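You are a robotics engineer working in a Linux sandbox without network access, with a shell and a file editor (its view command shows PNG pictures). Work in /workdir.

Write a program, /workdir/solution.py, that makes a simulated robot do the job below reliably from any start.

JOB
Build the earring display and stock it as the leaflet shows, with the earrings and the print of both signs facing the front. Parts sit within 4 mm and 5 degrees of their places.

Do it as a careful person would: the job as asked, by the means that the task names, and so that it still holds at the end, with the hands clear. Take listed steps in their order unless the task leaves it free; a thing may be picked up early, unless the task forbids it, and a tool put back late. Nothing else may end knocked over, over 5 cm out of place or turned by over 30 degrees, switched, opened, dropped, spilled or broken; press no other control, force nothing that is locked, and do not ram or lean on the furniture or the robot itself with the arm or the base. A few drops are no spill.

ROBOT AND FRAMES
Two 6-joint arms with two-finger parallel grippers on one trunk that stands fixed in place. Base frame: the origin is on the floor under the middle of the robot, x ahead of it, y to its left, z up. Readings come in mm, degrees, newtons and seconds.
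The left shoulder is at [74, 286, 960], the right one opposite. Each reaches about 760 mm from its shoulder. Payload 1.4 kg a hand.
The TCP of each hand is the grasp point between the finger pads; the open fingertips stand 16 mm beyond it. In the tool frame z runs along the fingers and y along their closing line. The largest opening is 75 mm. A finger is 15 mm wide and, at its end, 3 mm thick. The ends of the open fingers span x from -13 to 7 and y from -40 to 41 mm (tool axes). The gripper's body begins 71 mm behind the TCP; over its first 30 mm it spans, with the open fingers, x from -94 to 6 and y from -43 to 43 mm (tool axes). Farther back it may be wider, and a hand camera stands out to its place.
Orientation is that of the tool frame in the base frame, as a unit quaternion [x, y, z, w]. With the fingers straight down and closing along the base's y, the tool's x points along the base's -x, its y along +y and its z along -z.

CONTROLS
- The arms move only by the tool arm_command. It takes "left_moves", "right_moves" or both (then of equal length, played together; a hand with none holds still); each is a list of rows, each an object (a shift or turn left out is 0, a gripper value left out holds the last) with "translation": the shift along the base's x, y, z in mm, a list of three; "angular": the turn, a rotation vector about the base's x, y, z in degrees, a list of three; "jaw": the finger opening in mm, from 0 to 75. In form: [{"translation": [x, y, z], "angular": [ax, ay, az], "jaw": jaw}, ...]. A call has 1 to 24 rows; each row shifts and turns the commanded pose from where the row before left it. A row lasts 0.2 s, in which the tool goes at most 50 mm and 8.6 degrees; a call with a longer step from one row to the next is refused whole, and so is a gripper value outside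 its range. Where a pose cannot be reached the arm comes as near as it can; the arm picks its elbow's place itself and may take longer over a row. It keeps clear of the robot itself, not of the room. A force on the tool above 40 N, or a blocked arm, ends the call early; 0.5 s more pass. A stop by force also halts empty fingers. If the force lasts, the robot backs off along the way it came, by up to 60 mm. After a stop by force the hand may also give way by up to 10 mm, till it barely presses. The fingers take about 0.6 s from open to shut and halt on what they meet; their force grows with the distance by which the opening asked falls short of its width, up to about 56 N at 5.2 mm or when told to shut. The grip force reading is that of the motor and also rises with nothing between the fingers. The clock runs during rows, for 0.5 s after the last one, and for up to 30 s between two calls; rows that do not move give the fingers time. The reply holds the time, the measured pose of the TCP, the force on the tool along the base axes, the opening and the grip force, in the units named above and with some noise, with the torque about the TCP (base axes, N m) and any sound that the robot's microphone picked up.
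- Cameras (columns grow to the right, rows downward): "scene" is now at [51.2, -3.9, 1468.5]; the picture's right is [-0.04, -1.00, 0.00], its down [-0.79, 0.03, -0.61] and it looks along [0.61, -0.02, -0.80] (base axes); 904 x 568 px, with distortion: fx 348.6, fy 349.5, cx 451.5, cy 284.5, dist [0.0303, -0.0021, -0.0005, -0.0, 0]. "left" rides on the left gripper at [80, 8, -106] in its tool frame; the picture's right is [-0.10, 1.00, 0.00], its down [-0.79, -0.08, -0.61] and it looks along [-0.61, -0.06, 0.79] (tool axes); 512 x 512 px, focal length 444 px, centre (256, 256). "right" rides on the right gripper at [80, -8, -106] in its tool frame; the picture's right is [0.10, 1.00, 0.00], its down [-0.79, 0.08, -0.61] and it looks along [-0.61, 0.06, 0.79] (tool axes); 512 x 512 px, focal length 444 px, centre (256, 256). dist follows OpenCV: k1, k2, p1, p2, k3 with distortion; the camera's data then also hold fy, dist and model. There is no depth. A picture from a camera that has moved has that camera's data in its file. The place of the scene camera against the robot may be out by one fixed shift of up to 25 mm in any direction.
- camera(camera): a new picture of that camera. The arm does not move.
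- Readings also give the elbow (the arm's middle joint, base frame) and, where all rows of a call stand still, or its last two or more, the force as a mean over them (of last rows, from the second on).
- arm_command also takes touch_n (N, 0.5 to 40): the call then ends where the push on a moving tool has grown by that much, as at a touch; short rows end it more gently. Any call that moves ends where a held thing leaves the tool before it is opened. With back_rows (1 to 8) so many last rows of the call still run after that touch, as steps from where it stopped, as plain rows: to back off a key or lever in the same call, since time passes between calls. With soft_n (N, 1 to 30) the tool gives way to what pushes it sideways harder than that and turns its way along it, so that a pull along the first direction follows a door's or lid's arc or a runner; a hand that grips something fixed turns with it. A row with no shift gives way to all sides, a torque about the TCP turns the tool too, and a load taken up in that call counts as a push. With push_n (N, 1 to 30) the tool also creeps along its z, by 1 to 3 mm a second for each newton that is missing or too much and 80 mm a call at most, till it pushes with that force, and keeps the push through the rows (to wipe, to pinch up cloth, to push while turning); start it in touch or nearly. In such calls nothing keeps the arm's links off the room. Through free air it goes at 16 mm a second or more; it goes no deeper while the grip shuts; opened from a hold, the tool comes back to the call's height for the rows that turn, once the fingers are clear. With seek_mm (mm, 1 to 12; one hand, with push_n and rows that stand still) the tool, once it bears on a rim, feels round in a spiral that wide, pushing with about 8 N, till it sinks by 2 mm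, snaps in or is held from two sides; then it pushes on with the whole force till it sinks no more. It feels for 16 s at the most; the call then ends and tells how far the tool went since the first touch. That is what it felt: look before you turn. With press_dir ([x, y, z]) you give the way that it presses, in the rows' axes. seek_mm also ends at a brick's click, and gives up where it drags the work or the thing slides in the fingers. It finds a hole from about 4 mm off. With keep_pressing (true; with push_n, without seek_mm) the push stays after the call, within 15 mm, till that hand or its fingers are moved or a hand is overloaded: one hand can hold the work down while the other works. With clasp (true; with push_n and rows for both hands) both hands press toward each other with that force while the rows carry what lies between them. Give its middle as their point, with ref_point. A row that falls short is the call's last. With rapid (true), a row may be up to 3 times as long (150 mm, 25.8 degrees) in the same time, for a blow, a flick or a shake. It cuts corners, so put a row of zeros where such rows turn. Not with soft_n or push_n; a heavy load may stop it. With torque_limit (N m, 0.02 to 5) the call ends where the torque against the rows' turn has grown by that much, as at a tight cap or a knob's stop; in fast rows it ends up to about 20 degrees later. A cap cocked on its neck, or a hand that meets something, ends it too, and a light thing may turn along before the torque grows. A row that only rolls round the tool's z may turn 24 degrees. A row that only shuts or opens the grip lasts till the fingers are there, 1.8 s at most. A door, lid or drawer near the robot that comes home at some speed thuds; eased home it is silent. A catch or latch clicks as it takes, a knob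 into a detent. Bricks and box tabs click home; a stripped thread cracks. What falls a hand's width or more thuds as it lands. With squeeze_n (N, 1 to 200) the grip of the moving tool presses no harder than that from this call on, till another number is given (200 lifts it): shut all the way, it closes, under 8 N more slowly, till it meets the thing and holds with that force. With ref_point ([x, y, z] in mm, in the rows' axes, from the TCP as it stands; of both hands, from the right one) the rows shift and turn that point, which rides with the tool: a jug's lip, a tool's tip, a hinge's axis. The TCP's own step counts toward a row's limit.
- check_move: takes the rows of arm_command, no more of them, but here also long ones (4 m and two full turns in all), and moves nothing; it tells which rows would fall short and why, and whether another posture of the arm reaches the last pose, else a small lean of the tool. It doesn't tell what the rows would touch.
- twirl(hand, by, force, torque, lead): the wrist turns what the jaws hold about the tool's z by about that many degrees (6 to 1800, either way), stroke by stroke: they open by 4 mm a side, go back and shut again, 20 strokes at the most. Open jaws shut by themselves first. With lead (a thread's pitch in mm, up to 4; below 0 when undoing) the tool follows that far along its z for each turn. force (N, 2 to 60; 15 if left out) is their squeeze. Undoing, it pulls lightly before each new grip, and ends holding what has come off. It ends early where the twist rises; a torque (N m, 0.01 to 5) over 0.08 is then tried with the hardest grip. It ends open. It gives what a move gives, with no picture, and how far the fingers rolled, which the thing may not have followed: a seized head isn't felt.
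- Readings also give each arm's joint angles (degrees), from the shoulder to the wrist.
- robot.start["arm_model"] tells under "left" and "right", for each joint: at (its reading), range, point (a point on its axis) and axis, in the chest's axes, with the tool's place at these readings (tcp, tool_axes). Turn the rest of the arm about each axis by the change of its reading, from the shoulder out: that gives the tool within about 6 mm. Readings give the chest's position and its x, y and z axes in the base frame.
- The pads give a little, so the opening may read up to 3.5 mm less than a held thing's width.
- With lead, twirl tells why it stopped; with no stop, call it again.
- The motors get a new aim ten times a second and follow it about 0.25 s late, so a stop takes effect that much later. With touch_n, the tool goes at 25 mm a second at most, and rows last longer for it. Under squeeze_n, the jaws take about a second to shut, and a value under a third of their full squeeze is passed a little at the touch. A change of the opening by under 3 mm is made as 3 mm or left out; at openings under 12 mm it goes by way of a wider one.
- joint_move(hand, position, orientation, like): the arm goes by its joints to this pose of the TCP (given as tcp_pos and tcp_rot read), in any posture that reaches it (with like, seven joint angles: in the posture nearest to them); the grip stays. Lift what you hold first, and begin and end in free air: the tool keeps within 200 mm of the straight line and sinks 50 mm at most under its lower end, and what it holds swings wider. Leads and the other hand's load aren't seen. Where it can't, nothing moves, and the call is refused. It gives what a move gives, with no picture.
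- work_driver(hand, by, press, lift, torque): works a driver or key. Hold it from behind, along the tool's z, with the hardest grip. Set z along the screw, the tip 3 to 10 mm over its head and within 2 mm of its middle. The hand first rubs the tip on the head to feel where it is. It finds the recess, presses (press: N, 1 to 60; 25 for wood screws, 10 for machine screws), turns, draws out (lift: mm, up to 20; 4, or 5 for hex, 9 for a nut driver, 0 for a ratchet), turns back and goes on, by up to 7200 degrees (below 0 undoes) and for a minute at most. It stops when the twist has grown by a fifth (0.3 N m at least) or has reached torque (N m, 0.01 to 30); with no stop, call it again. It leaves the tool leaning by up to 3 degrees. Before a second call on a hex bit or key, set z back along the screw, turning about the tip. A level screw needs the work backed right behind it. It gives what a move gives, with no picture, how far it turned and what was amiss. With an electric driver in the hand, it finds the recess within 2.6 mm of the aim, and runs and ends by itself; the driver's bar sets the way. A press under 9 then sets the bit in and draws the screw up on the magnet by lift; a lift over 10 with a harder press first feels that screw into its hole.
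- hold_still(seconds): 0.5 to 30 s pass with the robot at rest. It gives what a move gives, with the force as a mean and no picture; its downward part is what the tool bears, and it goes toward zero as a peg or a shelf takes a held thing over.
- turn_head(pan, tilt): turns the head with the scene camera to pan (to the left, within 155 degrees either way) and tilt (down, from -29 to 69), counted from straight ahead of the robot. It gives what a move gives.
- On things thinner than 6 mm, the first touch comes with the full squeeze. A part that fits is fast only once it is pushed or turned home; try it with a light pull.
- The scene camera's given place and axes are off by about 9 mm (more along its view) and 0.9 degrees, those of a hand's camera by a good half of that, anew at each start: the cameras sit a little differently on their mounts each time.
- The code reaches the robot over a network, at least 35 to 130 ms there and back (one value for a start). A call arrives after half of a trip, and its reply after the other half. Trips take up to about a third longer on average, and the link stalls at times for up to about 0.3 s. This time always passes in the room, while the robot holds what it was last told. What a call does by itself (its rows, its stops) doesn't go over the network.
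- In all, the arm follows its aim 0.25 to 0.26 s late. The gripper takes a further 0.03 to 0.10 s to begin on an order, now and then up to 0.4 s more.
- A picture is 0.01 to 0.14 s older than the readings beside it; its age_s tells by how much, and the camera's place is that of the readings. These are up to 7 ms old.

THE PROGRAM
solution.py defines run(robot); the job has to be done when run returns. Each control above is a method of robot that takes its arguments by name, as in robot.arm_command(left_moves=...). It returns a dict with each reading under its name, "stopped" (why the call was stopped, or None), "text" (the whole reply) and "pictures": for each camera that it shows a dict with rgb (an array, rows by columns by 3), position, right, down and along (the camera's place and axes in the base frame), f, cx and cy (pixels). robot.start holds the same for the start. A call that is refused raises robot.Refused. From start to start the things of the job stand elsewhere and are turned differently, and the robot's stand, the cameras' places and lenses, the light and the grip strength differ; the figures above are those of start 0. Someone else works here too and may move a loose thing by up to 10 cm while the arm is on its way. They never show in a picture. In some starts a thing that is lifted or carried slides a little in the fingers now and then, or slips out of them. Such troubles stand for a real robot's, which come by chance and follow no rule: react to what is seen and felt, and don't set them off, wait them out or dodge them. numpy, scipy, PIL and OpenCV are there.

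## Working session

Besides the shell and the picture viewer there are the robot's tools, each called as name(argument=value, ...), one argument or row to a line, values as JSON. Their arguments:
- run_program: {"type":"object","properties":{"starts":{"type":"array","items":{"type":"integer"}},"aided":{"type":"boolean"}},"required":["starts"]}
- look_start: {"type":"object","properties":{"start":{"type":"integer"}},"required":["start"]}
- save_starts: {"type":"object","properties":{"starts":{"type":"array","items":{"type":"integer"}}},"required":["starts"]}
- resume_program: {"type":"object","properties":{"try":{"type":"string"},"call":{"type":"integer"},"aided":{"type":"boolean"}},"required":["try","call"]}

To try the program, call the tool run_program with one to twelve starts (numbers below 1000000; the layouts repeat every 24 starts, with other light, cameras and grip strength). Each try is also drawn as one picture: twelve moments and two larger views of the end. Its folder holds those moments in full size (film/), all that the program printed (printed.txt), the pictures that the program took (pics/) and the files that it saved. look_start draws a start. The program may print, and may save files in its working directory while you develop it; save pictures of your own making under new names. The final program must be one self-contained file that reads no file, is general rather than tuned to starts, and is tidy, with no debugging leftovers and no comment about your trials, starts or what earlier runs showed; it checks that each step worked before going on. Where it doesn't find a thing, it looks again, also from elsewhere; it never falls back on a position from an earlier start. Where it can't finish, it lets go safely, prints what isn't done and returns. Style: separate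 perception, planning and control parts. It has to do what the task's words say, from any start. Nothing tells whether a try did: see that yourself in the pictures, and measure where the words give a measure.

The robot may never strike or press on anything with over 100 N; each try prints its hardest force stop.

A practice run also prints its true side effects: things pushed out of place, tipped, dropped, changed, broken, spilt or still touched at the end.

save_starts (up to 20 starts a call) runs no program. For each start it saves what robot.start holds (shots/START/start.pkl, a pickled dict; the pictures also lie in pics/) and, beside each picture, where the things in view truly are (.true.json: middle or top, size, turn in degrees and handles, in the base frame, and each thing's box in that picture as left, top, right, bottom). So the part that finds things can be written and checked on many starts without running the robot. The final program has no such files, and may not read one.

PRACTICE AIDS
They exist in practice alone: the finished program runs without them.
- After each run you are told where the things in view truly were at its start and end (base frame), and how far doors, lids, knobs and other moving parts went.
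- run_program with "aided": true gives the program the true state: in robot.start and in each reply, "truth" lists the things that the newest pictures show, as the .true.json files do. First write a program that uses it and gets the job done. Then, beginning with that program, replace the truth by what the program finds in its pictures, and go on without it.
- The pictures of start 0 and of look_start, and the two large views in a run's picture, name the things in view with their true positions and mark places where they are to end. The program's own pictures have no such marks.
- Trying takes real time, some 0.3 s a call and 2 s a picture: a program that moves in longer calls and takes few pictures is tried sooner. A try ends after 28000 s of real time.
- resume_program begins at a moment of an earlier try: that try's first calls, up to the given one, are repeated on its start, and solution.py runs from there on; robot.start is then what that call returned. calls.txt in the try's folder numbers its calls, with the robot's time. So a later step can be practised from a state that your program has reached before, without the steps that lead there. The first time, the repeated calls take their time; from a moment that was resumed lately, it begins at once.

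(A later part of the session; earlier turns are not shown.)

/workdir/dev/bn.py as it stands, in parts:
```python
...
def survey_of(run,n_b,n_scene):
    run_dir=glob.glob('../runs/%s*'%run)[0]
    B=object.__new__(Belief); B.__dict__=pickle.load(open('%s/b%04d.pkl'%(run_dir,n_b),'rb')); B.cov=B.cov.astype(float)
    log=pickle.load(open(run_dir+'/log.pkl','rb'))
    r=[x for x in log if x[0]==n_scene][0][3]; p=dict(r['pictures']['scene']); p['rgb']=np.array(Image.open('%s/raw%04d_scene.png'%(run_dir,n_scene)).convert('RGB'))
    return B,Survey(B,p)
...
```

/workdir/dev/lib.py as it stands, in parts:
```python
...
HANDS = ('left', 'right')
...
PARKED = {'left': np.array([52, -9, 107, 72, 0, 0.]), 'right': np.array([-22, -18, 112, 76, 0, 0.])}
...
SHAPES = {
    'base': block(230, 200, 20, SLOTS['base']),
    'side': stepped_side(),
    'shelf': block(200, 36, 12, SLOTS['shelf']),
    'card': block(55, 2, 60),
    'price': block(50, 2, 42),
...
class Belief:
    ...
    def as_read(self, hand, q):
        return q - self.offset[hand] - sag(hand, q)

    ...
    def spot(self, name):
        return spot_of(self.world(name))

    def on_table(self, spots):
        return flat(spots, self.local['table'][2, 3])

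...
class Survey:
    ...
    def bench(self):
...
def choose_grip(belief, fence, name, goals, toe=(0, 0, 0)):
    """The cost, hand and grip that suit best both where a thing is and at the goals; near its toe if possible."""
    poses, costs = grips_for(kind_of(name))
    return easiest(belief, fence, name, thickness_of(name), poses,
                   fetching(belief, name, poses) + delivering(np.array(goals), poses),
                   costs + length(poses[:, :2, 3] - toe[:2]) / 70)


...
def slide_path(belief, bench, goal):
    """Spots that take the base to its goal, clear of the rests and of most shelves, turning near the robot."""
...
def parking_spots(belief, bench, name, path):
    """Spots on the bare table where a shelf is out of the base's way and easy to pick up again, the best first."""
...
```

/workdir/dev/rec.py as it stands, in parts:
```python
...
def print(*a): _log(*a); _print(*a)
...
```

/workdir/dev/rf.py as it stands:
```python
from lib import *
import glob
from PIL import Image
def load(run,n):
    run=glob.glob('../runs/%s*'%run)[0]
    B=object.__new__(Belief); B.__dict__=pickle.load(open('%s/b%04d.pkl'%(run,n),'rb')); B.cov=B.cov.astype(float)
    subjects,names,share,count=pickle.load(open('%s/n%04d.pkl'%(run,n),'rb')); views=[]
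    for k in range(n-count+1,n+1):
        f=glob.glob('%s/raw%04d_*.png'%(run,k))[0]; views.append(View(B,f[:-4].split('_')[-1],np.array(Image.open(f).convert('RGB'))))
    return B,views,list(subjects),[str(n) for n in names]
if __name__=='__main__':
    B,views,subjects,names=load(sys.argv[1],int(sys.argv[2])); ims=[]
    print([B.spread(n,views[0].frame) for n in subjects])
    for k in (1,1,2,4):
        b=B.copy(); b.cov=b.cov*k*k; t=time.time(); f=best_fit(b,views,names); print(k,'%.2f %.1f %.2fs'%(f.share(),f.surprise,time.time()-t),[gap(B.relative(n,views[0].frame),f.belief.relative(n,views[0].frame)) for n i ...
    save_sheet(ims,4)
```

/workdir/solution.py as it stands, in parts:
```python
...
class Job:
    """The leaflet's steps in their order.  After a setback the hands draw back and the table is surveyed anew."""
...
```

View /workdir/dev/bench25.png

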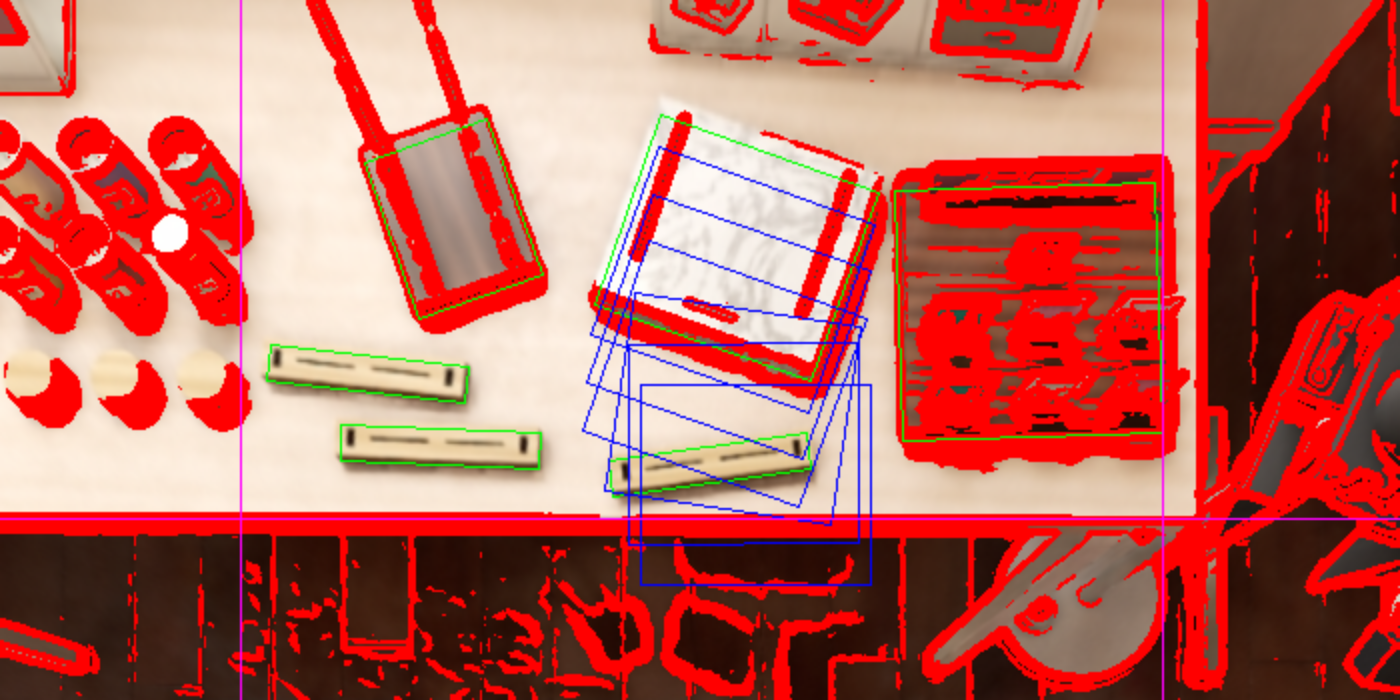

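```bash
cd /workdir/dev; cat src/f_planning.py | sed -n 1,280p
```

```text
# ======================================================================================
# Planning: clearance, routes, viewpoints and grips
# ======================================================================================

FAR = 45.
JAW_PLAY = 16.
STAND_OFF, LIFT = 32., 30.
FORK_OPEN, FORK_NARROW, FORK_DEPTH = 25., 6., 9.
ROBOT_BODY = Shape([((-300, -470, 0), (163, 470, 852)), ((-100, -60, 0), (90, 60, 1600))], [])


def room_to_body(hand, postures, opening):
    points, radii = arm_cloud(hand, postures, opening)
    return (ROBOT_BODY.distance(points.reshape(-1, 3)).reshape(len(postures), -1) - radii)[:, :-4].min(1)


class Space:
    """Everything that one arm, and what it holds, could run into."""

    def __init__(self, belief, hand, fence, ignore=(), alone=False):
        self.belief, self.hand = belief, hand
        held = belief.riders(hand)
        self.load = np.vstack([np.zeros((0, 3))] + [carry(belief.relative(name, hand), shape_of(name).points[::3])
                                                    for name in held if name not in ignore])
        self.solids = [(shape_of(name), inverse(belief.world(name)))
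                       for name in belief.things() if name not in held and name not in ignore]
        self.solids += [(shape, np.eye(4)) for shape in (fence, ROBOT_BODY) if shape]
        self.top = belief.world('table')[2, 3]
        self.balls, self.radii = np.zeros((0, 3)), np.zeros(0)
        if not alone:
            self.avoid_other_arm(belief.true_joints(OTHER[hand]))

    def avoid_other_arm(self, q):
        other = OTHER[self.hand]
        balls, radii = arm_cloud(other, q, self.belief.opening[other])
        keep = (radii > 0) | (np.arange(len(radii)) % 7 == 0)
        self.balls, self.radii = np.vstack([self.balls, balls[keep]]), np.r_[self.radii, radii[keep] + 14]

    def cloud(self, postures, opening):
        points, radii = arm_cloud(self.hand, postures, opening)
        return (np.concatenate([carry(tool_pose(self.hand, postures), self.load), points], 1),
                np.r_[np.zeros(len(self.load)), radii])

    def room_to_other_arm(self, postures, opening):
        points, radii = self.cloud(postures, opening)
        keep = (radii > 0) | (np.arange(len(radii)) % 5 == 0)
        apart = cdist(points[:, keep].reshape(-1, 3), self.balls) - self.radii
        return (apart.min(1, initial=FAR + 60).reshape(len(postures), -1) - radii[keep]).min(1)

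    def room(self, points, radii):
        """The least distance to the table and the solids, up to FAR, for each of many clouds of balls."""
        every, every_radius = points.reshape(-1, 3), np.tile(radii, len(points))
        room = np.minimum(every[:, 2] - self.top - every_radius + 4 * (every_radius == 0), FAR)
        for shape, to_shape in self.solids:
            local = carry(to_shape, every)
            near = (np.abs(local - shape.middle) - shape.size / 2).max(1) - every_radius < room
            if shape is ROBOT_BODY:
                near &= np.tile(np.arange(len(radii)) < len(radii) - 4, len(points))
            room[near] = np.minimum(room[near], shape.distance(local[near]) - every_radius[near])
        return room.reshape(len(points), -1).min(1)

    def clearance(self, postures, opening):
        room = self.room(*self.cloud(postures, opening))
        return np.minimum(room, self.room_to_other_arm(postures, opening)) if len(self.balls) else room

    def slack(self, postures):
        """By how many degrees the joints are from their limits, and the elbow from the robot's neck."""
        elbow = np.abs(arm_links(self.hand, postures)[2][..., :2])
        to_neck = length((elbow - ROBOT_BODY.high[1, :2]).clip(0)) - 55
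        return np.minimum(joint_slack(self.belief.as_read(self.hand, postures)), to_neck / 4)

    def reach(self, tools):
        return self.slack(joints_for(self.hand, tools))


JOINT_COST = np.array([8, 8, 7, 4, 3, 2.])


def travel(q0, q1):
    """Roughly how far the hand goes between two postures."""
    return length((q1 - q0) * JOINT_COST)


def route(space, start, goal, opening):
    """Postures to go through, by straight moves of the joints, from start to goal."""
    ends = np.array([start, goal])
    end_room, end_places = space.clearance(ends, opening), tool_pose(space.hand, ends)[:, :3, 3]
    for margin in (28, 18, 10, 6):
        def free(a, b):
            postures = np.linspace(a, b, int(travel(a, b) / 14) + 2)
            away = cdist(tool_pose(space.hand, postures)[:, :3, 3], end_places)
            needed = np.minimum(margin, (end_room - 2 + .25 * (away - 8).clip(0)).min(1))
            return all((space.clearance(postures[k::4], opening) > needed[k::4]).all()
                       for k in range(min(4, len(postures))))

        path = [start, goal] if free(start, goal) else detour(space, start, goal, free)
        if path:
            k = 0
            while k < len(path) - 2:
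                if free(path[k], path[k + 2]):
                    del path[k + 1]
                else:
                    k += 1
            return path[1:]
    raise NoWay(f'no free way for the {space.hand} arm')


def detour(space, start, goal, free):
    """Grows a tree of free moves from each end, mostly upward and back, until the two meet."""
    trees = [[start]], [[goal]]
    for attempt in range(160):
        tree, other_tree = trees[attempt % 2], trees[1 - attempt % 2]
        branch = tree[0 if attempt < 16 else RANDOM.integers(len(tree))]
        lift = pose(RANDOM.normal((-25, 0, 55), 10 + min(attempt, 45)))
        q = joints_for(space.hand, lift @ tool_pose(space.hand, branch[-1]))
        q[3:] += RANDOM.normal(0, min(attempt / 2, 18), 3)
        q[2] = max(q[2], JOINT_LOW[2] + 6)
        if attempt > 16 and attempt % 6 < 2:
            q = branch[-1] + RANDOM.uniform(0, .6, 6) ** 2 * (PARKED[space.hand] - branch[-1])
        if space.slack(q) < 1 or not free(branch[-1], q):
            continue
        tree.append(branch + [q])
        for other in sorted(other_tree, key=lambda path: travel(path[-1], q))[:2] + other_tree[-1:]:
            if free(q, other[-1]):
                path = tree[-1] + other[::-1]
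                return path[::-1] if attempt % 2 else path
    return None


def viewpoints(space, target, opening, near=170, far=380):
    """Free postures from which the hand's camera has the target in the open part of its picture."""
    count = 12000
    heading, down = RANDOM.uniform(-130, 130, count), RANDOM.uniform(8, 80, count)
    angles = np.c_[heading, down + 90, RANDOM.normal(90, 22, count)]
    aside = np.c_[RANDOM.normal(8, 6, count), RANDOM.normal(0, 6, count)]
    sight = Rotation.from_euler('ZYZ', angles, degrees=True)
    cameras = np.tile(np.eye(4), (count, 1, 1))
    cameras[:, :3, :3] = (sight * Rotation.from_euler('XY', -aside, degrees=True)).as_matrix()
    cameras[:, :3, 3] = target - sight.apply(Z) * RANDOM.uniform(near, far, (count, 1))
    postures = joints_for(space.hand, cameras @ inverse(space.belief.local[f'{space.hand} camera']))
    postures, free = postures[(space.slack(postures) > 5) & (np.abs(postures[:, 4]) < 70)], []
    for first in range(0, len(postures), 150):
        if len(free) < 60:
            free += list(postures[first:first + 150][space.clearance(postures[first:first + 150], opening) > 24])
    return free[:60]


def foresee(belief, hand, q, names):
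    """The belief as sure as it would be after a picture from this posture, and how many dots that would show."""
    belief = belief.copy()
    belief.set_joints(hand, belief.as_read(hand, q))
    spots = dots_of_things(belief, [View(belief, hand)], names)
    information = spots.by_state.T * (.35 * spots.weight) @ spots.by_state
    belief.cov = np.linalg.solve(np.eye(len(information)) + belief.cov @ information, belief.cov)
    return belief, len(spots.weight)


def doubt_after(belief, hand, q, names, concern):
    belief, count = foresee(belief, hand, q, names)
    rows = concern(belief)
    return np.sqrt(np.trace(rows @ belief.cov @ rows.T)) * (1 + 40 / (10 + count))


def ranked_views(space, target, names, concern, **distances):
    """Postures for a look at the named things, the most telling first."""
    belief, hand = space.belief, space.hand
    postures = viewpoints(space, target, belief.opening[hand], **distances)
    here = belief.true_joints(hand)
    return sorted(postures, key=lambda q: doubt_after(belief, hand, q, names, concern) * (1 + travel(here, q) / 5000))


def pinch(point, tilt, across, flip):
    """Tool pose that pinches a plate along 'across', leaning in its plane, with the lowest corner at the point."""
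    along = np.cross(across, Z)
    z = np.sin(tilt * RAD) * along - np.cos(tilt * RAD) * Z
    y = flip * across
    return pose(point - TIP * z + 6 * abs(np.sin(tilt * RAD)) * Z, np.c_[np.cross(y, z), y, z])


@functools.cache
def grips_for(kind):
    """Tool poses in the part's own axes, and their costs."""
    shape = SHAPES[kind]
    if kind == 'side':
        grips = [(pinch(np.array([0, y, z]), -tilt, X, -1), np.hypot(y - 28, z - 55) / 25 + abs(tilt - 40) / 25)
                 for tilt in (20, 30, 40, 50, 60, 65, 70)
                 for y, z in ((35, 75), (25, 55), (10, 52), (-5, 48), (-12, 36), (-16, 49))]
    else:
        bite, offsets, reach = {'card': (14, (0, -8, 8), 8), 'price': (14, (0, -8, 8), 8),
                                'header': (20, (0, -20, 20, -40, 40, -60, 60), 25),
                                'shelf': (10, (0, -15, 15, -30, 30, -45, 45), 20)}[kind]
        grips = [(pinch(np.array([x, 0, shape.size[2] - bite]), tilt, Y, flip), abs(x) / reach + abs(tilt) / 15)
                 for x in offsets for tilt in range(-56, 57, 8) for flip in (1, -1)]
    poses, costs = (np.array(column) for column in zip(*grips))
    points, radii = hand_cloud(np.array([poses, poses @ shift(z=-STAND_OFF)]), thickness_of(kind) + JAW_PLAY)
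    room = (shape.distance(points.reshape(-1, 3)).reshape(points.shape[:-1]) - radii).min((0, 2))
    return poses[room > 3.5], (costs + 3 / room.clip(3.5))[room > 3.5]


def as_gripped(belief, name):
    """The pose by which a thing is taken.  A card that leans in a shelf is taken with an upright hand."""
    if belief.parent[name] not in SHELVES:
        return belief.world(name)
    standing = belief.world(belief.parent[name]) @ upright(belief, name)
    return pose(carry(belief.world(name), 30 * Z) - carry(standing, 30 * Z)) @ standing


def fetching(belief, name, grips):
    """The tool poses on the way of picking a thing up, each with the play of the jaws there."""
    tools = as_gripped(belief, name) @ grips
    return [(tools, JAW_PLAY), (tools @ shift(z=-STAND_OFF), JAW_PLAY), (shift(z=LIFT) @ tools, 0)]


def delivering(goals, grips):
    tools = goals[..., None, :, :] @ grips
    return [(some, 0) for some in tools[:-1]] + [(tools[-1], JAW_PLAY), (tools[-1] @ shift(z=-STAND_OFF), JAW_PLAY)]


def awkwardness(space, thickness, stages, costs):
    """Adds to the grips' costs how near they come to the joints' limits and to things; infinite if too near."""
    costs = costs.copy()
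    postures = [joints_for(space.hand, tools) for tools, _ in stages]
    for slack in map(space.slack, postures):
        costs += np.where(slack > 1.5, 3 / slack.clip(1.5), np.inf)
    for some, (_, play) in zip(postures, stages):
        able = np.isfinite(costs)
        if able.any():
            room = space.clearance(some[able], thickness + play)
            costs[able] += np.where(room > 3.5, 3 / room.clip(3.5), np.inf)
    return costs


def easiest(belief, fence, name, thickness, poses, stages, costs):
    """The cost, hand and tool pose that do best through all stages."""
    choices = []
    for hand in HANDS:
        total = awkwardness(Space(belief, hand, fence, ignore=[name], alone=True), thickness, stages, costs)
        choices.append((total.min(), hand, poses[total.argmin()]))
    return min(choices, key=lambda choice: choice[0])


def choose_grip(belief, fence, name, goals, toe=(0, 0, 0)):
    """The cost, hand and grip that suit best both where a thing is and at the goals; near its toe if possible."""
    poses, costs = grips_for(kind_of(name))
    return easiest(belief, fence, name, thickness_of(name), poses,
                   fetching(belief, name, poses) + delivering(np.array(goals), poses),
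                   costs + length(poses[:, :2, 3] - toe[:2]) / 70)


def choose_jaw(space, thickness, tool):
    """How wide the jaws open round a thing, to have about as much room outside as inside."""
    postures = joints_for(space.hand, np.array([tool @ shift(z=-back) for back in (7, 20, STAND_OFF)]))
    return max(thickness + JAW_PLAY + np.arange(0, 17, 4),
               key=lambda jaw: min((jaw - thickness) / 2, space.clearance(postures, jaw).min()))


def way_out(space, tool, opening):
    """Where to draw the hand back to, in the plane of its pads: clear of all things, and best along its fingers."""
    angles, ways = grid(range(-60, 61, 20), (STAND_OFF, 1.5 * STAND_OFF)).T
    steps = -np.c_[np.sin(angles * RAD), 0 * angles, np.cos(angles * RAD)] * ways[:, None]
    tools = np.array([[tool @ pose(share * step) for share in (.25, .5, .75, 1)] for step in steps])
    postures = joints_for(space.hand, tools)
    merit = space.clearance(postures.reshape(-1, 6), opening).reshape(-1, 4).clip(max=6).sum(1)
    merit += space.clearance(postures[:, -1], 0).clip(max=12) + 2 * space.slack(postures).min(1).clip(max=1)
    return tools[(merit - np.abs(angles) / 15 - ways / 12).argmax(), -1]


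def choose_fork(belief, fence, card):
    """The cost, hand and pose, in the upright card's axes, of open fingers that straddle its top.

    Under the header the hand has to lean to the front.
    """
    point = Z * (SHAPES['card'].size[2] - FORK_DEPTH)
    cases = grid(range(-40, 41, 8), (1, -1), range(0, 21, 4))
    poses = np.array([turn_about(point + Z * FORK_DEPTH / 2, X, lean) @ pinch(point, tilt, Y, flip)
                      for tilt, flip, lean in cases])
    here = belief.world(belief.parent[card]) @ upright(belief, card)
    stages = [(shift(z=height) @ here @ poses, 3) for height in (0, STAND_OFF)]
    stages += [(here @ poses @ turn_about(HUB, Z, roll), FORK_NARROW + 3 - FORK_OPEN) for roll in (-11, 11)]
    return easiest(belief, fence, card, FORK_OPEN, poses, stages, np.abs(cases[:, 0]) / 25 + cases[:, 2] / 60)
```

```bash
cd /workdir/dev; cat > t1.py <<'E'
from bn import *
B,S=survey_of('038_start25',21,4); bench=S.bench()
for h in HANDS: B.read[h]=B.as_read(h,PARKED[h])
path=slide_path(B,bench,np.array([415.,-55,-90]))
sp=parking_spots(B,bench,'shelf 2',path); print(sp)
for s in sp:
    print(s,[choose_grip(B,bench.fence,'shelf 2',[B.on_table(x)])[:2] for x in (s,s+(0,0,180))])
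print(SHAPES['shelf'].size, B.spot('card rest'), SHAPES['card rest'].size)
E
python3 t1.py
```

```text
[[ 410. -350.  -90.]
 [ 410. -320.  -90.]]
[ 410. -350.  -90.] [(np.float64(2.311690555306907), 'right'), (np.float64(2.399465067573485), 'right')]
[ 410. -320.  -90.] [(np.float64(2.332358242930786), 'right'), (np.float64(2.3657052946299233), 'right')]
[200.  36.  12.] [ 588.26 -328.26  -88.17] [260. 250.  18.]
```

```bash
cd /workdir/runs; for d in 02* 03*; do s=${d#*start}; if [ -f $d/say.txt ] && [ -f $d/log.pkl ]; then echo "$((s%24)) $d $(grep -m1 WORKPLACE $d/say.txt | cut -c1-80) $(ls $d | grep -m1 scene)"; fi; done | sort -n; cd ../dev; cat src/f_seats.py src/i_sliding.py
```

```text
0 036_start24 22 WORKPLACE [637.9,-50.9,-87.8] [400.,-10.,-96.] 33 raw0004_scene.png
0 037_start24 22 WORKPLACE [637.1,-52.,-87.8] [400.,-10.,-93.] 33 raw0004_scene.png
1 038_start25 22 WORKPLACE [639.9,-46.9,-110.6] [415.,-55.,-90.] 33 raw0004_scene.png
2 026_start2 35 WORKPLACE [647.6,59.5,106.8] [430.,35.,270.] 71 raw0004_scene.png
2 027_start26 22 WORKPLACE [648.,57.6,106.7] [430.,35.,270.] 72 raw0004_scene.png
2 028_start50 22 WORKPLACE [650.2,61.5,107.1] [430.,35.,267.] 74 raw0004_scene.png
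3 028_start27 22 WORKPLACE [663.,-34.2,89.] [415.,-55.,270.] 77 raw0004_scene.png
4 029_start52 22 WORKPLACE [562.9,-26.7,-91.] [385.,-55.,-93.] 25 raw0004_scene.png
4 030_start52 33 WORKPLACE [564.7,-26.,-90.9] [385.,-55.,-90.] 25 raw0004_scene.png
5 026_start5 22 WORKPLACE [607.2,70.,179.8] [400.,50.,270.] 54 raw0004_scene.png
5 027_start5 22 WORKPLACE [607.4,69.7,179.8] [400.,50.,270.] 52 raw0004_scene.png
6 038_start30 22 WORKPLACE [574.,-63.4,-94.] [385.,-40.,-93.] 26 raw0004_scene.png
7 028_start31 22 WORKPLACE [576.3,-48.9,19.] [385.,-40.,-93.] 45 raw0004_scene.png
7 032_start55 38 WORKPLACE [574.1,-52.8,18.9] [385.,-55.,-93.] 45 raw0004_scene.png
8 027_start32 22 WORKPLACE [620.7,37.9,-86.] [415.,50.,-90.] 28 raw0004_scene.png
8 036_start56 22 WORKPLACE [620.,35.3,-86.] [415.,35.,-90.] 28 raw0004_scene.png
9 031_start33 22 WORKPLACE [617.2,36.8,-95.6] [430.,20.,-90.] 26 raw0004_scene.png
10 038_start34 22 WORKPLACE [546.4,93.7,-82.8] [370.,80.,-90.] 25 raw0004_scene.png
11 038_start35 22 WORKPLACE [615.5,-53.6,-82.8] [400.,-25.,-93.] 30 raw0004_scene.png
12 035_start36 22 WORKPLACE [519.4,110.1,103.3] [385.,80.,267.] 56 raw0004_scene.png
13 025_start13 22 WORKPLACE [479.6,-95.1,-88.7] [385.,-40.,-96.] 16 raw0004_scene.png
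14 032_start38 22 WORKPLACE [611.4,8.5,-93.5] [400.,5.,-96.] 29 raw0004_scene.png
14 035_start38 22 WORKPLACE [614.3,0.8,-93.7] [400.,-10.,-93.] 30 raw0004_scene.png
16 036_start40 22 WORKPLACE [560.6,70.,85.7] [385.,50.,-90.] 65 raw0004_scene.png
17 036_start41 33 WORKPLACE [658.2,5.7,-174.4] [430.,-25.,-90.] 47 raw0004_scene.png
17 037_start41 34 WORKPLACE [656.9,7.2,-174.] [430.,-25.,-90.] 47 raw0004_scene.png
17 038_start41 33 WORKPLACE [660.4,6.5,-174.6] [445.,-10.,-102.] 45 raw0004_scene.png
23 035_start47 23 WORKPLACE [581.6,60.4,161.3] [400.,50.,270.] 47 raw0004_scene.png
# ======================================================================================
# Planning: where each part belongs and how it goes in
# ======================================================================================

class Seat:
    """A part's place, given by where its two lower ends come to rest in what holds it.

    The seat's axes: x along the part, y across it, z up.  Nothing is chamfered, so the part goes in
    aslant: the end called 'end' (-1 or 1 along x) comes first, with the other one higher by 'rise'.
    """

    def __init__(self, name, ends, depth, rise):
        self.name, self.kind, self.ends, self.depth, self.rise = name, kind_of(name), ends, depth, rise
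        self.holders = list(dict.fromkeys(holder for holder, _ in ends))
        self.bridges = len(self.holders) == 2
        self.half = SIDE_X if self.bridges else SHAPES[self.kind].size[:2].max() / 2
        self.axes = turn(Z, 90 if self.kind == 'side' else 0)
        self.parent = 'base' if self.bridges else self.holders[0]
        self.roll = {'shelf': -4, 'header': 3}.get(self.kind, 0)
        self.feels = X + Y if self.kind == 'shelf' else Y
        self.hover, self.end = 7, 1

    def stages(self):
        """The header goes into the sides' notches first; then its own notches go over the sides."""
        if self.kind != 'header':
            return [self]
        lower_ends = [(holder, point - HALVING_DEPTH * Z) for holder, point in self.ends]
        halving = Seat(self.name, lower_ends, HALVING_DEPTH, 5)
        halving.feels, halving.hover, halving.roll, halving.end = X, 4, 0, self.end
        return [self, halving]

    def frame(self, belief):
        a, b = (carry(belief.world(holder), np.array(point)) for holder, point in self.ends)
        x = (b - a) / length(b - a)
        y = np.cross(Z, x) / length(np.cross(Z, x))
        return pose((a + b) / 2, np.c_[x, y, np.cross(x, y)])

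    def part(self, belief):
        """The part's pose in the seat's axes."""
        return inverse(self.frame(belief)) @ belief.world(self.name) @ self.axes

    def tilt(self, belief):
        return gap(np.eye(4), self.part(belief))[3:]

    def placed(self, belief, part=np.eye(4)):
        """The part's pose in the room, from its pose in the seat's axes."""
        return self.frame(belief) @ part @ self.axes.T

    def tip(self, end):
        return X * self.half * end

    def miss(self, belief, end):
        """How far one end of the part is from its place."""
        holder, point = self.ends[end > 0]
        way = carry(belief.world(self.name) @ self.axes, self.tip(end)) - carry(belief.world(holder), np.array(point))
        return way @ self.frame(belief)[:3, :3]

    def caught(self, belief, end):
        along, across, height = self.miss(belief, end)
        return abs(along) < 20 and abs(across) < 2.5 and -15 < height < self.depth - 2.5

    def holds(self, belief):
        return self.caught(belief, -1) and self.caught(belief, 1)

    def possible(self, belief):
        """No end can lie deeper than its place, nor below the rim unless it is in line."""
        misses = [self.miss(belief, end) for end in (-1, 1)]
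        return all(z > -2.5 and (z > self.depth - 4 or abs(y) < 3.5) for _, y, z in misses if self.kind != 'header')

    def home(self, belief, end):
        """Where one end of the part belongs, in the seat's axes; leaning holders shift it a little."""
        holder, point = self.ends[end > 0]
        return carry(inverse(self.frame(belief)) @ belief.world(holder), np.array(point)) - self.tip(end)

    def slanted(self, end, place, other_y, other_z, roll=0):
        """A pose in the seat's axes, given the shift of one end and the other end's y and z."""
        yaw, pitch = np.degrees(end * (place[1:] - np.array([other_y, other_z])) / 2 / self.half)
        return pose(place + self.tip(end)) @ turn(Z, yaw) @ turn(Y, -pitch) @ turn(X, roll) @ pose(-self.tip(end))

    def landing(self, end):
        """Where an end is set down: off its place to the side from which an edge of it catches."""
        if self.kind == 'shelf':
            return np.array([2.2 * end, 1.2 if self.ends[0][1][2] == STEP_TOP[-1] else 2.2, 0])
        return self.feels * (end, 1, 0) * 1.5 if self.bridges else -X * end * 7.

    def approach(self, height):
        place = self.landing(self.end) + Z * (self.depth + height)
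        return self.slanted(self.end, place, place[1], place[2] + self.rise, self.roll)

    def goals(self, belief):
        return np.array([self.placed(belief, self.approach(25)), self.placed(belief, self.approach(-4)),
                         self.stages()[-1].placed(belief)])

    def best_grip(self, belief, fence):
        """The cost, hand and grip for putting the part in; also settles which end goes in first."""
        choices = []
        for self.end in (-1, 1):
            toe = carry(self.axes, self.tip(self.end))
            choices.append((*choose_grip(belief, fence, self.name, self.goals(belief), toe), self.end))
        *choice, self.end = min(choices, key=lambda choice: choice[0])
        return choice

    def sensitivity(self, belief):
        """How the two ends' misses change with the state."""
        return np.vstack([(transfer(self.axes @ pose(self.tip(end))) @ belief.sensitivity(self.name, holder))[:3]
                          for end, (holder, _) in zip((-1, 1), self.ends)])

    def concern(self, belief):
        return self.sensitivity(belief) * np.c_[[1 if self.bridges else .6, 1, .7] * 2]

    def bind(self, belief):
        """Takes in that both ends of the part lie in their places, up to their play."""
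        belief.take_in(self.sensitivity(belief), -np.r_[self.miss(belief, -1), self.miss(belief, 1)], (.7, 1, .4) * 2)
        if self.kind == 'shelf':
            belief.take_in(belief.sensitivity(self.name, 'base')[3:4], -self.tilt(belief)[:1], [.15])


def slot_seat(name, holder, x, y, rise):
    kind = kind_of(name)
    along = (Y if kind == 'side' else X) * SHAPES[kind].size[:2].max() / 2
    middle = np.array([x, y, shape_of(holder).size[2] - SLOT_DEPTH[kind]])
    return Seat(name, [(holder, middle - along), (holder, middle + along)], SLOT_DEPTH[kind], rise)


def shelf_seat(name, level):
    return Seat(name, [(side, (0, TENON_Y[level], STEP_TOP[level])) for side in SIDES], TENON_HEIGHT, 20)


def header_seat():
    return Seat('header', [(side, (0, NOTCH_Y, NOTCH_FLOOR)) for side in SIDES], POST_TOP - NOTCH_FLOOR, 14)


def seats_in_order(belief, colours):
    """The leaflet's steps.  The farthest shelf gets the easiest seat, and the cards go in from the top row down."""
    shelves = sorted(SHELVES, key=lambda name: -belief.spot(name)[0])
    seats = [slot_seat(SIDES[way > 0], 'base', way * SIDE_X, SIDE_Y, 18) for way in (1, -1)]
    seats += [shelf_seat(name, level) for level, name in enumerate(shelves)]
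    cards = list(CARDS)
    for level, way in itertools.product((2, 1, 0), (1, -1)):
        cards.remove(card := next(name for name in cards if colours[name] == STOCK[level][way > 0]))
        seats.append(slot_seat(card, shelves[level], way * CARD_X, 0, 11))
    return seats + [slot_seat('price', 'base', 0, PRICE_Y, 12), header_seat()]
# ======================================================================================
# Control: sliding the base and the card rest over the table
# ======================================================================================

RIM_JAW = 31.
FRICTION = {'base': 17., 'card rest': 5.}
CLIMB = {'base': 4.5, 'card rest': 8.}


class Hauling:
    """Slides a thing that a hand has hold of, piece by piece, leading the arm by the friction that it learns."""

    def __init__(self, hands, hand, name, pusher=None):
        """A hand that only pushes is not held down by the thing; 'pusher' is the pose in which it is to stay."""
        self.hands, self.belief, self.hand, self.arm, self.name = hands, hands.belief, hand, hands.arms[hand], name
        self.hold, self.friction, self.chunk, self.sink = self.belief.relative(hand, name), FRICTION[name], 5, None
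        self.width = self.arm.opening
        if pusher is not None:
            self.hold, self.friction, self.chunk, self.sink, self.width = pusher, 3., 3, 1.5, -1

    def along(self, path, allowed=7):
        belief, name = self.belief, self.name
        passed, stalls = 0, 0
        for _ in range(len(path) // self.chunk + 8):
            off = length(stride(belief.spot(name), path[passed:passed + 2 * self.chunk]))
            passed += off.argmin()
            if off.min() > 35 or stalls > 1:
                break
            if passed == len(path) - 1 and off[-1] < allowed:
                return
            before = belief.spot(name)
            self.slide_to(path[min(passed + self.chunk, len(path) - 1)])
            stalls += length(stride(before, belief.spot(name))) < 3
        if length(stride(belief.spot(name), path[-1])) > 3 * allowed:
            raise Slipped(f'the {name} does not follow the hand')

    def slide_to(self, goal):
        belief, name, hand = self.belief, self.name, self.hand
        start = belief.spot(name)
        way = stride(start, goal)
        heading = way / length(way)
        shares = np.r_[0, 0, np.linspace(0, 1, int(length(way) / 5) + 2)[1:], 1, 1]
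        efforts = np.r_[.5, np.ones(len(shares) - 2), 0]
        load = self.friction * np.r_[heading[:2], 0, 0, 0, 1.2 * GYRATION * heading[2]]
        with contextlib.suppress(Blocked, Slipped):
            tools = belief.on_table(start + np.outer(shares, way / STRIDE)) @ shift(z=-(self.sink or 0)) @ self.hold
            self.arm.bear(tools, np.outer(efforts, load), belief.world(name)[:3, 3])
        self.arm.relax()
        slip = self.locate()
        lag = stride(belief.spot(name), goal)
        self.hands.say('   slide', way, 'lag', lag, 'F', float(self.friction), 'slip', slip, self.arm.opening) #D
        if length(slip) > 15 or slip[2] > CLIMB[name]:
            raise Slipped(f'the {name} has slipped in the hand')
        self.hold = shift(*slip[:2]) @ self.hold
        if self.sink is not None:
            self.sink = np.clip(self.sink + .6 * slip[2], 0, 6)
        self.friction = np.clip(self.friction + .25 * lag @ heading, 3, 23)

    def locate(self):
        """Finds the thing at the hand, and tells how far the fingertips have slipped on it.

        So near a view, from an arm that has been under load, says nothing sure about the arm itself.
        """
        belief, name, hand = self.belief, self.name, self.hand

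        def slip(guess):
            return carry(guess.relative(hand, name), TIP * Z) - carry(self.hold, TIP * Z)

        belief.put(name, 'table', flat(spot_of(belief.world(hand) @ inverse(self.hold))), lying(3, 2))
        if self.arm.opening < self.width / 2:
            raise Setback(f'the {name} has slipped out of the hand')
        before = belief.copy()
        belief.loosen(name, lying(2, 1))
        if not self.hands.look([hand], name, plausible=lambda guess: slip(guess)[2] > -6):
            raise Setback(f'the {name} is not at the hand')
        slipped, seen = slip(belief), belief.relative(name, hand)
        belief.adopt(before)
        belief.local[name] = flat(spot_of(belief.world(hand) @ seen))
        return slipped


class Sliding:
    """Brings the base and the card rest to where the arms can work at them."""

    def __init__(self, hands):
        self.hands, self.belief = hands, hands.belief

    def move_base(self, path):
        hands, belief = self.hands, self.belief
        for _ in range(10):
            off = length(stride(belief.spot('base'), path))
            if off[-1] < 21:
                return
            if off.min() > 30:
                break
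            path = path[min(off.argmin(), len(path) - 3):]
            hand, grip, count, squeeze = choose_rim_grip(belief, hands.fence, path)
            hands.say('RIM', hand, count, len(path), grip[:3, 3], grip[:3, 2], squeeze) #D
            hands.park(OTHER[hand])
            self.pinch_rim(hand, grip, squeeze)
            try:
                with contextlib.suppress(Slipped):
                    Hauling(hands, hand, 'base').along(path[:count])
            finally:
                hands.withdraw(hand, RIM_JAW)
        raise Setback('the base does not get to its place')

    def pinch_rim(self, hand, grip, squeeze):
        """Sinks one finger into a long slot of the base and shuts the jaws on the rim beside it."""
        hands, belief, arm = self.hands, self.belief, self.hands.arms[hand]

        def tool(height, aside=0):
            return shift(z=height) @ belief.world('base') @ grip @ shift(y=aside)

        hands.go(hand, arm.posture_for(tool(40)), RIM_JAW)
        belief.loosen('base', lying(2, .8))
        drift = 0
        for _ in range(5):
            for height in (22, RIM_BITE + 4):
                if not hands.look([hand], 'base'):
                    raise Setback('the base is not where it was')
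                arm.glide(tool(height))
            arm.settle(tool(height), tool(height) @ shift(z=TIP), np.array([2, .7, 1.5, 1.5, 1.5, 1]), 4)
            arm.glide(tool(-2, -drift), 3, free=False)
            hands.look([hand], 'base')
            drift = np.clip(drift + .8 * gap(grip, belief.relative(hand, 'base'))[1], -4, 4)
            hands.say('   rim', gap(grip, belief.relative(hand, 'base'))) #D
            if belief.relative(hand, 'base')[2, 3] < grip[2, 3] + 3:
                arm.set_jaw(0, squeeze)
                if abs(arm.opening - (RIM_TO - RIM_FROM)) < 3.5:
                    return
                arm.set_jaw(RIM_JAW)
            arm.glide(tool(22), free=False)
        raise Setback('the finger does not find the slot of the base')

    def draw_rest(self, goal):
        """Draws the card rest near by one of its cards."""
        hands, belief = self.hands, self.belief
        card = handle_of_rest(belief)
        cost, hand, grip = choose_grip(belief, hands.fence, card, [belief.on_table(goal) @ belief.local[card]])
        hands.say('DRAW', card, hand, cost, grip[:3, 3], grip[:3, 2]) #D
        if not np.isfinite(cost):
            raise Setback('no grip on the card rest is in reach')
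        hands.park(OTHER[hand])
        hands.close_on(card, hand, grip)
        try:
            Hauling(hands, hand, 'card rest').along(path_through(belief.spot('card rest'), goal), 8)
        finally:
            hands.withdraw(hand, thickness_of(card) + JAW_PLAY)

    def push_rest(self, goal):
        """Pushes the card rest back by its front face."""
        hands, belief = self.hands, self.belief
        path = path_through(belief.spot('card rest'), goal)
        hand, hold, count = choose_hold(belief, hands.fence, 'card rest', pushers(), 0, path)
        hands.say('PUSH', hand, count, len(path), hold[:3, 3], hold[:3, 2]) #D
        arm = hands.arms[hand]
        hands.go(hand, arm.posture_for(belief.world('card rest') @ shift(0, -12, 30) @ hold), 0)
        belief.loosen('card rest', lying(2, .8))
        for away in (10, 4, -1):
            if not hands.look([hand], 'card rest'):
                raise Setback('the card rest is not where it was')
            arm.glide(belief.world('card rest') @ shift(y=-away) @ hold, free=away > 0)
        with contextlib.suppress(Slipped):
            Hauling(hands, hand, 'card rest', hold).along(path[:count], 12)
        arm.glide(shift(z=30) @ belief.world(hand) @ shift(z=-15), free=False)
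```

```bash
cd /workdir/runs; cut -c1-170 038_start41/say.txt | grep -v "^[0-9]*     " | head -70; cat ../dev/src/c_belief.py
```

```text
   search card rest 0.64 [ 532. -297.  -89.]
   search side rest 0.71 [782. 245. -86.]
   search base 0.80 [ 645.   11. -174.]
   search shelf 1 0.75 [433. 268.  81.]
   search shelf 2 0.77 [549. 288.  85.]
   search shelf 3 0.76 [440. -39. 111.]
12   look 0.18 s3.3 card rest=0.16/55 side rest=0.14/23 base=0.18/164 shelf 1=0.06/2 shelf 2=0.11/57 shelf 3=0.00/0 BAD
Trying again: the left camera does not find the base.
23 calibrated left [-0.2,-0.7,-1.2,-4.6,-2.5,-0.2] [5.2,0.7,-0.7,0.2,-0.7,0.2]
32 calibrated right [-1.5,0.1,-1.3,-0.4,-0.1,-1.4] [6.1,1.9,-8.,-0.2,0.1,0.3]
33 WORKPLACE [660.4,6.5,-174.6] [445.,-10.,-102.] 45
33 PARK shelf 3 [450.6,-40.3,109.7] [510.,430.,200.] left 4.98
43 close 60.00 [1.1,0.7,-1.1,0.1,0.,0.2]
47 held 35.10 [0.6,0.,-1.1,-0.,0.,0.1]
54 RIM left 9 45 [103.6,-17.8,24.9] [-0.1,0.6,-0.8] 20
63    rim [2.9,-0.6,0.8,-0.2,0.2,0.1]
67    slide [-38.8,5.1,-0.6] lag [-8.7,5.4,-3.4] F 17.00 slip [0.3,0.6,0.] 28.80
70    slide [-31.8,7.8,-3.5] lag [-3.5,4.8,-4.3] F 19.35 slip [0.1,-0.6,0.4] 28.20
73    slide [-3.5,4.8,-4.3] lag [-1.,1.8,-1.4] F 20.59 slip [-0.,-1.4,-0.1] 28.50
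75 RIM left 37 37 [101.8,8.2,25.7] [0.,0.6,-0.8] 200
86    rim [-1.4,0.1,-4.8,0.2,-0.1,-0.]
97    rim [-0.6,-0.8,-1.,0.3,0.1,-0.1]
101    slide [-39.5,5.6,-1.2] lag [-4.5,4.1,-4.5] F 17.00 slip [-0.1,-0.2,-0.2] 26.40
104    slide [-30.1,5.3,3.] lag [-3.2,4.8,-3.6] F 18.28 slip [0.,0.5,-0.4] 26.40
107    slide [-16.,-1.,33.8] lag [1.,2.6,8.4] F 19.19 slip [-0.1,-0.2,-0.9] 26.70
110    slide [-9.2,-2.,38.3] lag [-3.4,1.5,8.4] F 20.96 slip [-0.1,-0.2,-0.9] 26.70
113    slide [-13.5,-3.1,38.4] lag [-2.2,1.5,3.3] F 23.00 slip [0.1,-0.3,-0.2] 26.40
116    slide [-15.,-4.3,40.7] lag [-2.1,5.7,5.2] F 23.00 slip [-0.,0.8,3.9] 26.40
Trying again: the base has slipped out of the hand.
   search base 0.81 [ 489.   -8. -112.]
124 WORKPLACE [489.2,-7.7,-112.4] [445.,-10.,-102.] 10
124 RIM left 10 10 [-101.8,-13.6,26.1] [0.,0.3,-1.] 200
134    rim [-0.2,0.6,1.3,0.1,-0.2,-0.3]
138    slide [-20.8,-1.3,24.] lag [-7.2,3.1,3.] F 17.00 slip [0.1,-0.1,0.3] 26.70
141    slide [-34.1,3.3,1.8] lag [-9.2,5.,2.] F 18.71 slip [0.1,-1.2,-0.1] 26.70
144    slide [-9.2,5.,2.] lag [-6.1,3.3,1.8] F 21.14 slip [0.,-0.2,-0.2] 26.70
147    slide [-6.1,3.3,1.8] lag [-3.4,0.7,1.4] F 22.93 slip [0.,-0.2,-0.3] 26.70
149 INSTALL side 2 left 7.56 -1 [0.,-29.6,60.8] [-0.,0.9,-0.4]
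160 close 30.00 [2.,1.6,-4.8,0.6,-0.4,0.2]
169 close 30.00 [8.1,1.1,-3.8,0.3,0.6,-0.]
173 held 5.10 [8.2,0.1,-3.7,0.,0.5,0.1]
194 INSTALL side 1 left 6.37 -1 [0.,-29.6,60.8] [-0.,0.9,-0.4]
203 close 30.00 [0.2,-0.7,-1.,0.,-0.2,0.]
207 held 5.40 [-0.2,-0.1,-0.3,0.1,-0.3,-0.1]
232 INSTALL shelf 2 left 4.70 -1 [-2.1,0.,17.7] [0.1,0.,-1.]
245 close 64.00 [-1.9,-0.8,1.2,0.2,-0.3,0.2]
249 held 35.40 [-1.6,-0.1,1.5,0.1,-0.4,0.1]
280 INSTALL shelf 3 left 6.72 -1 [-22.9,0.,17.9] [0.5,0.,-0.8]
290 close 52.00 [2.5,-0.6,-1.3,0.2,0.6,-0.]
294 held 35.10 [3.9,0.,-1.5,-0.,0.9,-0.2]
Trying again: no place to put the shelf 1 aside.
Trying again: no place to put the shelf 1 aside.
Trying again: no place to put the shelf 1 aside.
Trying again: no place to put the shelf 1 aside.
Giving up: no place to put the shelf 1 aside.  Not done: shelf 1, card 1, card 2, card 3, card 4, card 5, card 6, price, header, card rest, upright cards.
end t=600
# ======================================================================================
# Perception: what is believed about the robot and the things
# ======================================================================================

JOINT_OFFSET_SPREAD = np.array([.9, .9, 1.4, 2.2, 1.8, 2.3])
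TOOL_SPREAD = np.array([1.3, 1.3, 1.3, .25, .25, .25])
MOUNT_SPREAD = np.array([4, 4, 4, .3, .3, .3])
BACKLASH = np.array([.1, 0, 0, 0, .05, .05])
PLAY = np.array([.13, .07, .07, .15, .15, .2])
FLEX = np.array([.06, .06, .08, .5, .5, .5]) / 1000
FORCE_SPREAD = np.array([1.2, 1.2, 2.5])
SCENE_SPREAD = np.array([12, 12, 14, .7, .7, .7])
BENCH_HEIGHT, BENCH_SPREAD = 740., 6.


def lying(place, yaw):
    """Spread of a thing that lies flat on the table."""
    return np.array([place, place, .03, .01, .01, yaw])


# How much each kind of part moves in its seat when the display is touched.
SHIFTINESS = {'base': lying(.15, .05), 'side': [.15, .3, .05, .05, .5, .1], 'shelf': [.4, .4, .1, .02, .05, .15],
              'card': [.2, .1, .05, .7, .05, .1], 'price': [.1, .1, .05, .3, .05, .1],
              'header': [.5, .3, .1, .5, .05, .1]}


class Belief:
    """A tree of poses with one joint Gaussian error (an extended Kalman filter).

    The six numbers of '<hand> arm' are the offsets of its joint readings.  '<hand>' is the
    tool, whose own small error fades as the arm moves, and '<hand> camera' rides on it.
    """

    def __init__(self):
        self.parent, self.local, self.rows = {}, {}, {}
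        self.cov = np.zeros((0, 0))
        self.read, self.offset, self.lost_motion, self.opening = {}, {}, {}, {}
        self.put('table', None, shift(z=BENCH_HEIGHT), [0, 0, BENCH_SPREAD, 0, 0, 0])
        self.put('head', None, np.eye(4), np.zeros(6))
        self.put('scene camera', 'head', np.eye(4), SCENE_SPREAD)
        for hand in HANDS:
            self.offset[hand], self.lost_motion[hand] = np.zeros(6), np.zeros(6)
            self.put(f'{hand} arm', None, np.eye(4), JOINT_OFFSET_SPREAD)
            self.put(hand, f'{hand} arm', np.eye(4), TOOL_SPREAD)
            self.put(f'{hand} camera', hand, MOUNT[hand], MOUNT_SPREAD)

    def copy(self):
        twin = object.__new__(Belief)
        twin.__dict__ = {key: value.copy() for key, value in self.__dict__.items()}
        return twin

    def adopt(self, other):
        self.__dict__ = other.__dict__

    def things(self):
        return [name for name in self.parent if kind_of(name) in SHAPES]

    def riders(self, name):
        """Everything that stands in, or is held by, the named thing or hand."""
        direct = [other for other in self.things() if self.parent[other] == name]
        return direct + [rider for other in direct for rider in self.riders(other)]

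    def family(self, name):
        """The thing that stands on the table or is in a hand, with all that rides on it."""
        while self.parent[name] not in ('table', *HANDS):
            name = self.parent[name]
        return [name] + self.riders(name)

    def within_fingers(self, name):
        """A thing that is in a hand has to reach up to its fingertips."""
        hand = self.parent[name]
        return hand not in HANDS or shape_of(name).distance(carry(self.relative(hand, name), TIP * Z[None]))[0] < 2

    def true_joints(self, hand):
        q = self.read[hand]
        return q + self.offset[hand] + sag(hand, q) + self.lost_motion[hand]

    def as_read(self, hand, q):
        return q - self.offset[hand] - sag(hand, q)

    def world(self, name):
        if name.endswith(' arm'):
            return tool_pose(name[:-4], self.true_joints(name[:-4]))
        parent = self.parent[name]
        return self.world(parent) @ self.local[name] if parent else self.local[name]

    def spot(self, name):
        return spot_of(self.world(name))

    def on_table(self, spots):
        return flat(spots, self.local['table'][2, 3])

    def relative(self, name, frame):
        return inverse(self.world(frame)) @ self.world(name)

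    def sensitivity(self, name, frame=None):
        """How the pose, absolute or against a frame, changes with the whole state."""
        if frame:
            return self.sensitivity(name) - transfer(self.relative(name, frame)) @ self.sensitivity(frame)
        parent = self.parent[name]
        J = transfer(self.local[name]) @ self.sensitivity(parent) if parent else np.zeros((6, len(self.cov)))
        J[:, self.rows[name]] = jacobian(name[:-4], self.true_joints(name[:-4])) if name.endswith(' arm') \
            else np.eye(6)
        return J

    def spread(self, name, frame=None):
        J = self.sensitivity(name, frame)
        return np.sqrt(np.einsum('ij,jk,ik->i', J, self.cov, J).clip(0))

    def put(self, name, parent, local, spread):
        """Sets a pose afresh, forgetting what was known of it."""
        if name not in self.rows:
            self.rows[name] = slice(len(self.cov), len(self.cov) + 6)
            self.cov = np.pad(self.cov, (0, 6))
        self.parent[name], self.local[name] = parent, local
        self.cov[self.rows[name]] = self.cov[:, self.rows[name]] = 0
        self.loosen(name, spread)

    def loosen(self, name, spread, about=(0, 0, 0)):
        """Allows for a thing having shifted, and turned about a point of its own."""
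        root = transfer(inverse(pose(about))) * spread
        self.cov[self.rows[name], self.rows[name]] += root @ root.T

    def allow_slip(self, name, amount):
        """Allows for a held thing having slid and turned between the pads."""
        across = X if kind_of(name) == 'side' else Y
        self.loosen(name, amount * np.r_[.6 - .55 * across, .1 + 1.2 * across], inverse(self.local[name])[:3, 3])

    def allow_slide(self, name, way):
        """Allows for a held thing having slid down between the pads by some such way."""
        self.loosen_together({name: np.r_[way * self.world(name)[2, :3], 0, 0, 0]})

    def loosen_together(self, changes):
        """Allows for several things having made these changes in step."""
        change = np.zeros(len(self.cov))
        for name, own in changes.items():
            change[self.rows[name]] = own
        self.cov += np.outer(change, change)

    def strain(self, hand, point):
        """Allows for the arm having bent under a change of the force at a point."""
        bending = FLEX[:, None] * leverage(hand, self.true_joints(hand), point)[:, :3] * FORCE_SPREAD
        self.loosen_joints(hand, np.c_[bending, np.diag(PLAY)])
        self.loosen(hand, .3 * TOOL_SPREAD)

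    def loosen_joints(self, hand, changes):
        root = jacobian(hand, self.true_joints(hand)) @ changes
        self.cov[self.rows[hand], self.rows[hand]] += root @ root.T

    def hand_over(self, name, parent):
        """Hangs a thing on another parent without moving it."""
        F = np.eye(len(self.cov))
        F[self.rows[name]] = self.sensitivity(name, parent)
        self.local[name], self.parent[name] = self.relative(name, parent), parent
        self.cov = F @ self.cov @ F.T

    def moved(self, name, spot):
        """The belief as it would be with a thing lying elsewhere."""
        twin = self.copy()
        twin.parent[name], twin.local[name] = 'table', flat(spot)
        return twin

    def slid(self, name, way):
        """The belief as it would be with a held thing lower down between the pads."""
        twin = self.copy()
        twin.local[name] = self.local[name] @ pose(-way * self.world(name)[2, :3])
        return twin

    def swap_ends(self, name):
        """Calls the other end of a symmetrical thing its right one."""
        signs = np.ones(len(self.cov))
        signs[self.rows[name]] = -1, -1, 1, -1, -1, 1
        self.local[name], self.cov = self.local[name] @ turn(Z, 180), self.cov * np.outer(signs, signs)

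    def set_joints(self, hand, q):
        step = q - self.read.get(hand, q)
        self.read[hand] = q
        self.lost_motion[hand] = np.clip(self.lost_motion[hand] - step, -BACKLASH, BACKLASH)
        moved = max(0, length(step) - .1)
        keep = np.exp(-moved / 40 - .03 * min(moved, 1))
        self.local[hand] = nudge(keep * gap(np.eye(4), self.local[hand]))
        self.cov[self.rows[hand]] *= keep
        self.cov[:, self.rows[hand]] *= keep
        self.loosen(hand, TOOL_SPREAD * np.sqrt(1 - keep ** 2))
        self.loosen_joints(hand, np.diag(keep * np.minimum(np.abs(step), PLAY)))

    def changed(self, change):
        twin = self.copy()
        for name, rows in self.rows.items():
            if name.endswith(' arm'):
                twin.offset[name[:-4]] = self.offset[name[:-4]] + change[rows]
            elif np.abs(change[rows]).max() > 1e-6:
                twin.local[name] = self.local[name] @ nudge(change[rows])
        return twin

    def cov_root(self):
        values, vectors = np.linalg.eigh(self.cov)
        return (vectors * np.sqrt(values.clip(0)))[:, values > 1e-7]

    def sighted(self, name, spot, camera):
        """Takes in that a camera sees a thing lie at a spot; that spot shares in the camera's error."""
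        self.put(name, 'table', flat(spot), lying(100, 20))
        eye = self.relative(camera, name)[:3, 3]
        J = self.sensitivity(name, camera)
        self.take_in(np.vstack([J[:2] - np.outer(eye[:2] / eye[2], J[2]), J[5]]), np.zeros(3), (3, 3, 1.4))

    def take_in(self, J, surprise, spread):
        """Takes in measurements that change by J with the state and are off what was believed by a surprise."""
        gain = np.linalg.solve(J @ self.cov @ J.T + np.diag(np.square(spread)), J @ self.cov).T
        self.cov = self.cov - gain @ J @ self.cov
        self.adopt(self.changed(gain @ surprise))
```

```bash
cd /workdir/dev; cat build.py; cat ed.py; cat > short.py <<'E'
def _stop(self,*a): raise KeyboardInterrupt
Job.place_base=_stop
_run2=run
def run(robot):
    try: _run2(robot)
    except KeyboardInterrupt: pass
E
python3 build.py dv.py rec.py short.py; tail -8 ../solution.py
```

```text
import sys,glob,os
d=os.path.dirname(os.path.abspath(__file__))
s='\n\n'.join(open(f).read() for f in sorted(glob.glob(d+'/src/*.py')))
open(d+'/lib.py','w').write(s+'\n\n'+open(d+'/dv.py').read())
if sys.argv[1:]==['final']: open(d+'/../solution.py','w').write('\n'.join(l for l in s.split('\n') if not l.endswith('#D')))
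elif len(sys.argv)>1: open(d+'/../solution.py','w').write('\n\n'.join([s]+[open(d+'/'+f).read() for f in sys.argv[1:]]))
def sub(f,a,b,c=1):
    f=[n for n in __import__('glob').glob('/workdir/dev/src/'+f+'*')][0]
    s=open(f).read(); assert a in s,(f,a); assert c!=1 or s.count(a)==1,('many',f,a); open(f,'w').write(s.replace(a,b))


def _stop(self,*a): raise KeyboardInterrupt
Job.place_base=_stop
_run2=run
def run(robot):
    try: _run2(robot)
    except KeyboardInterrupt: pass
```

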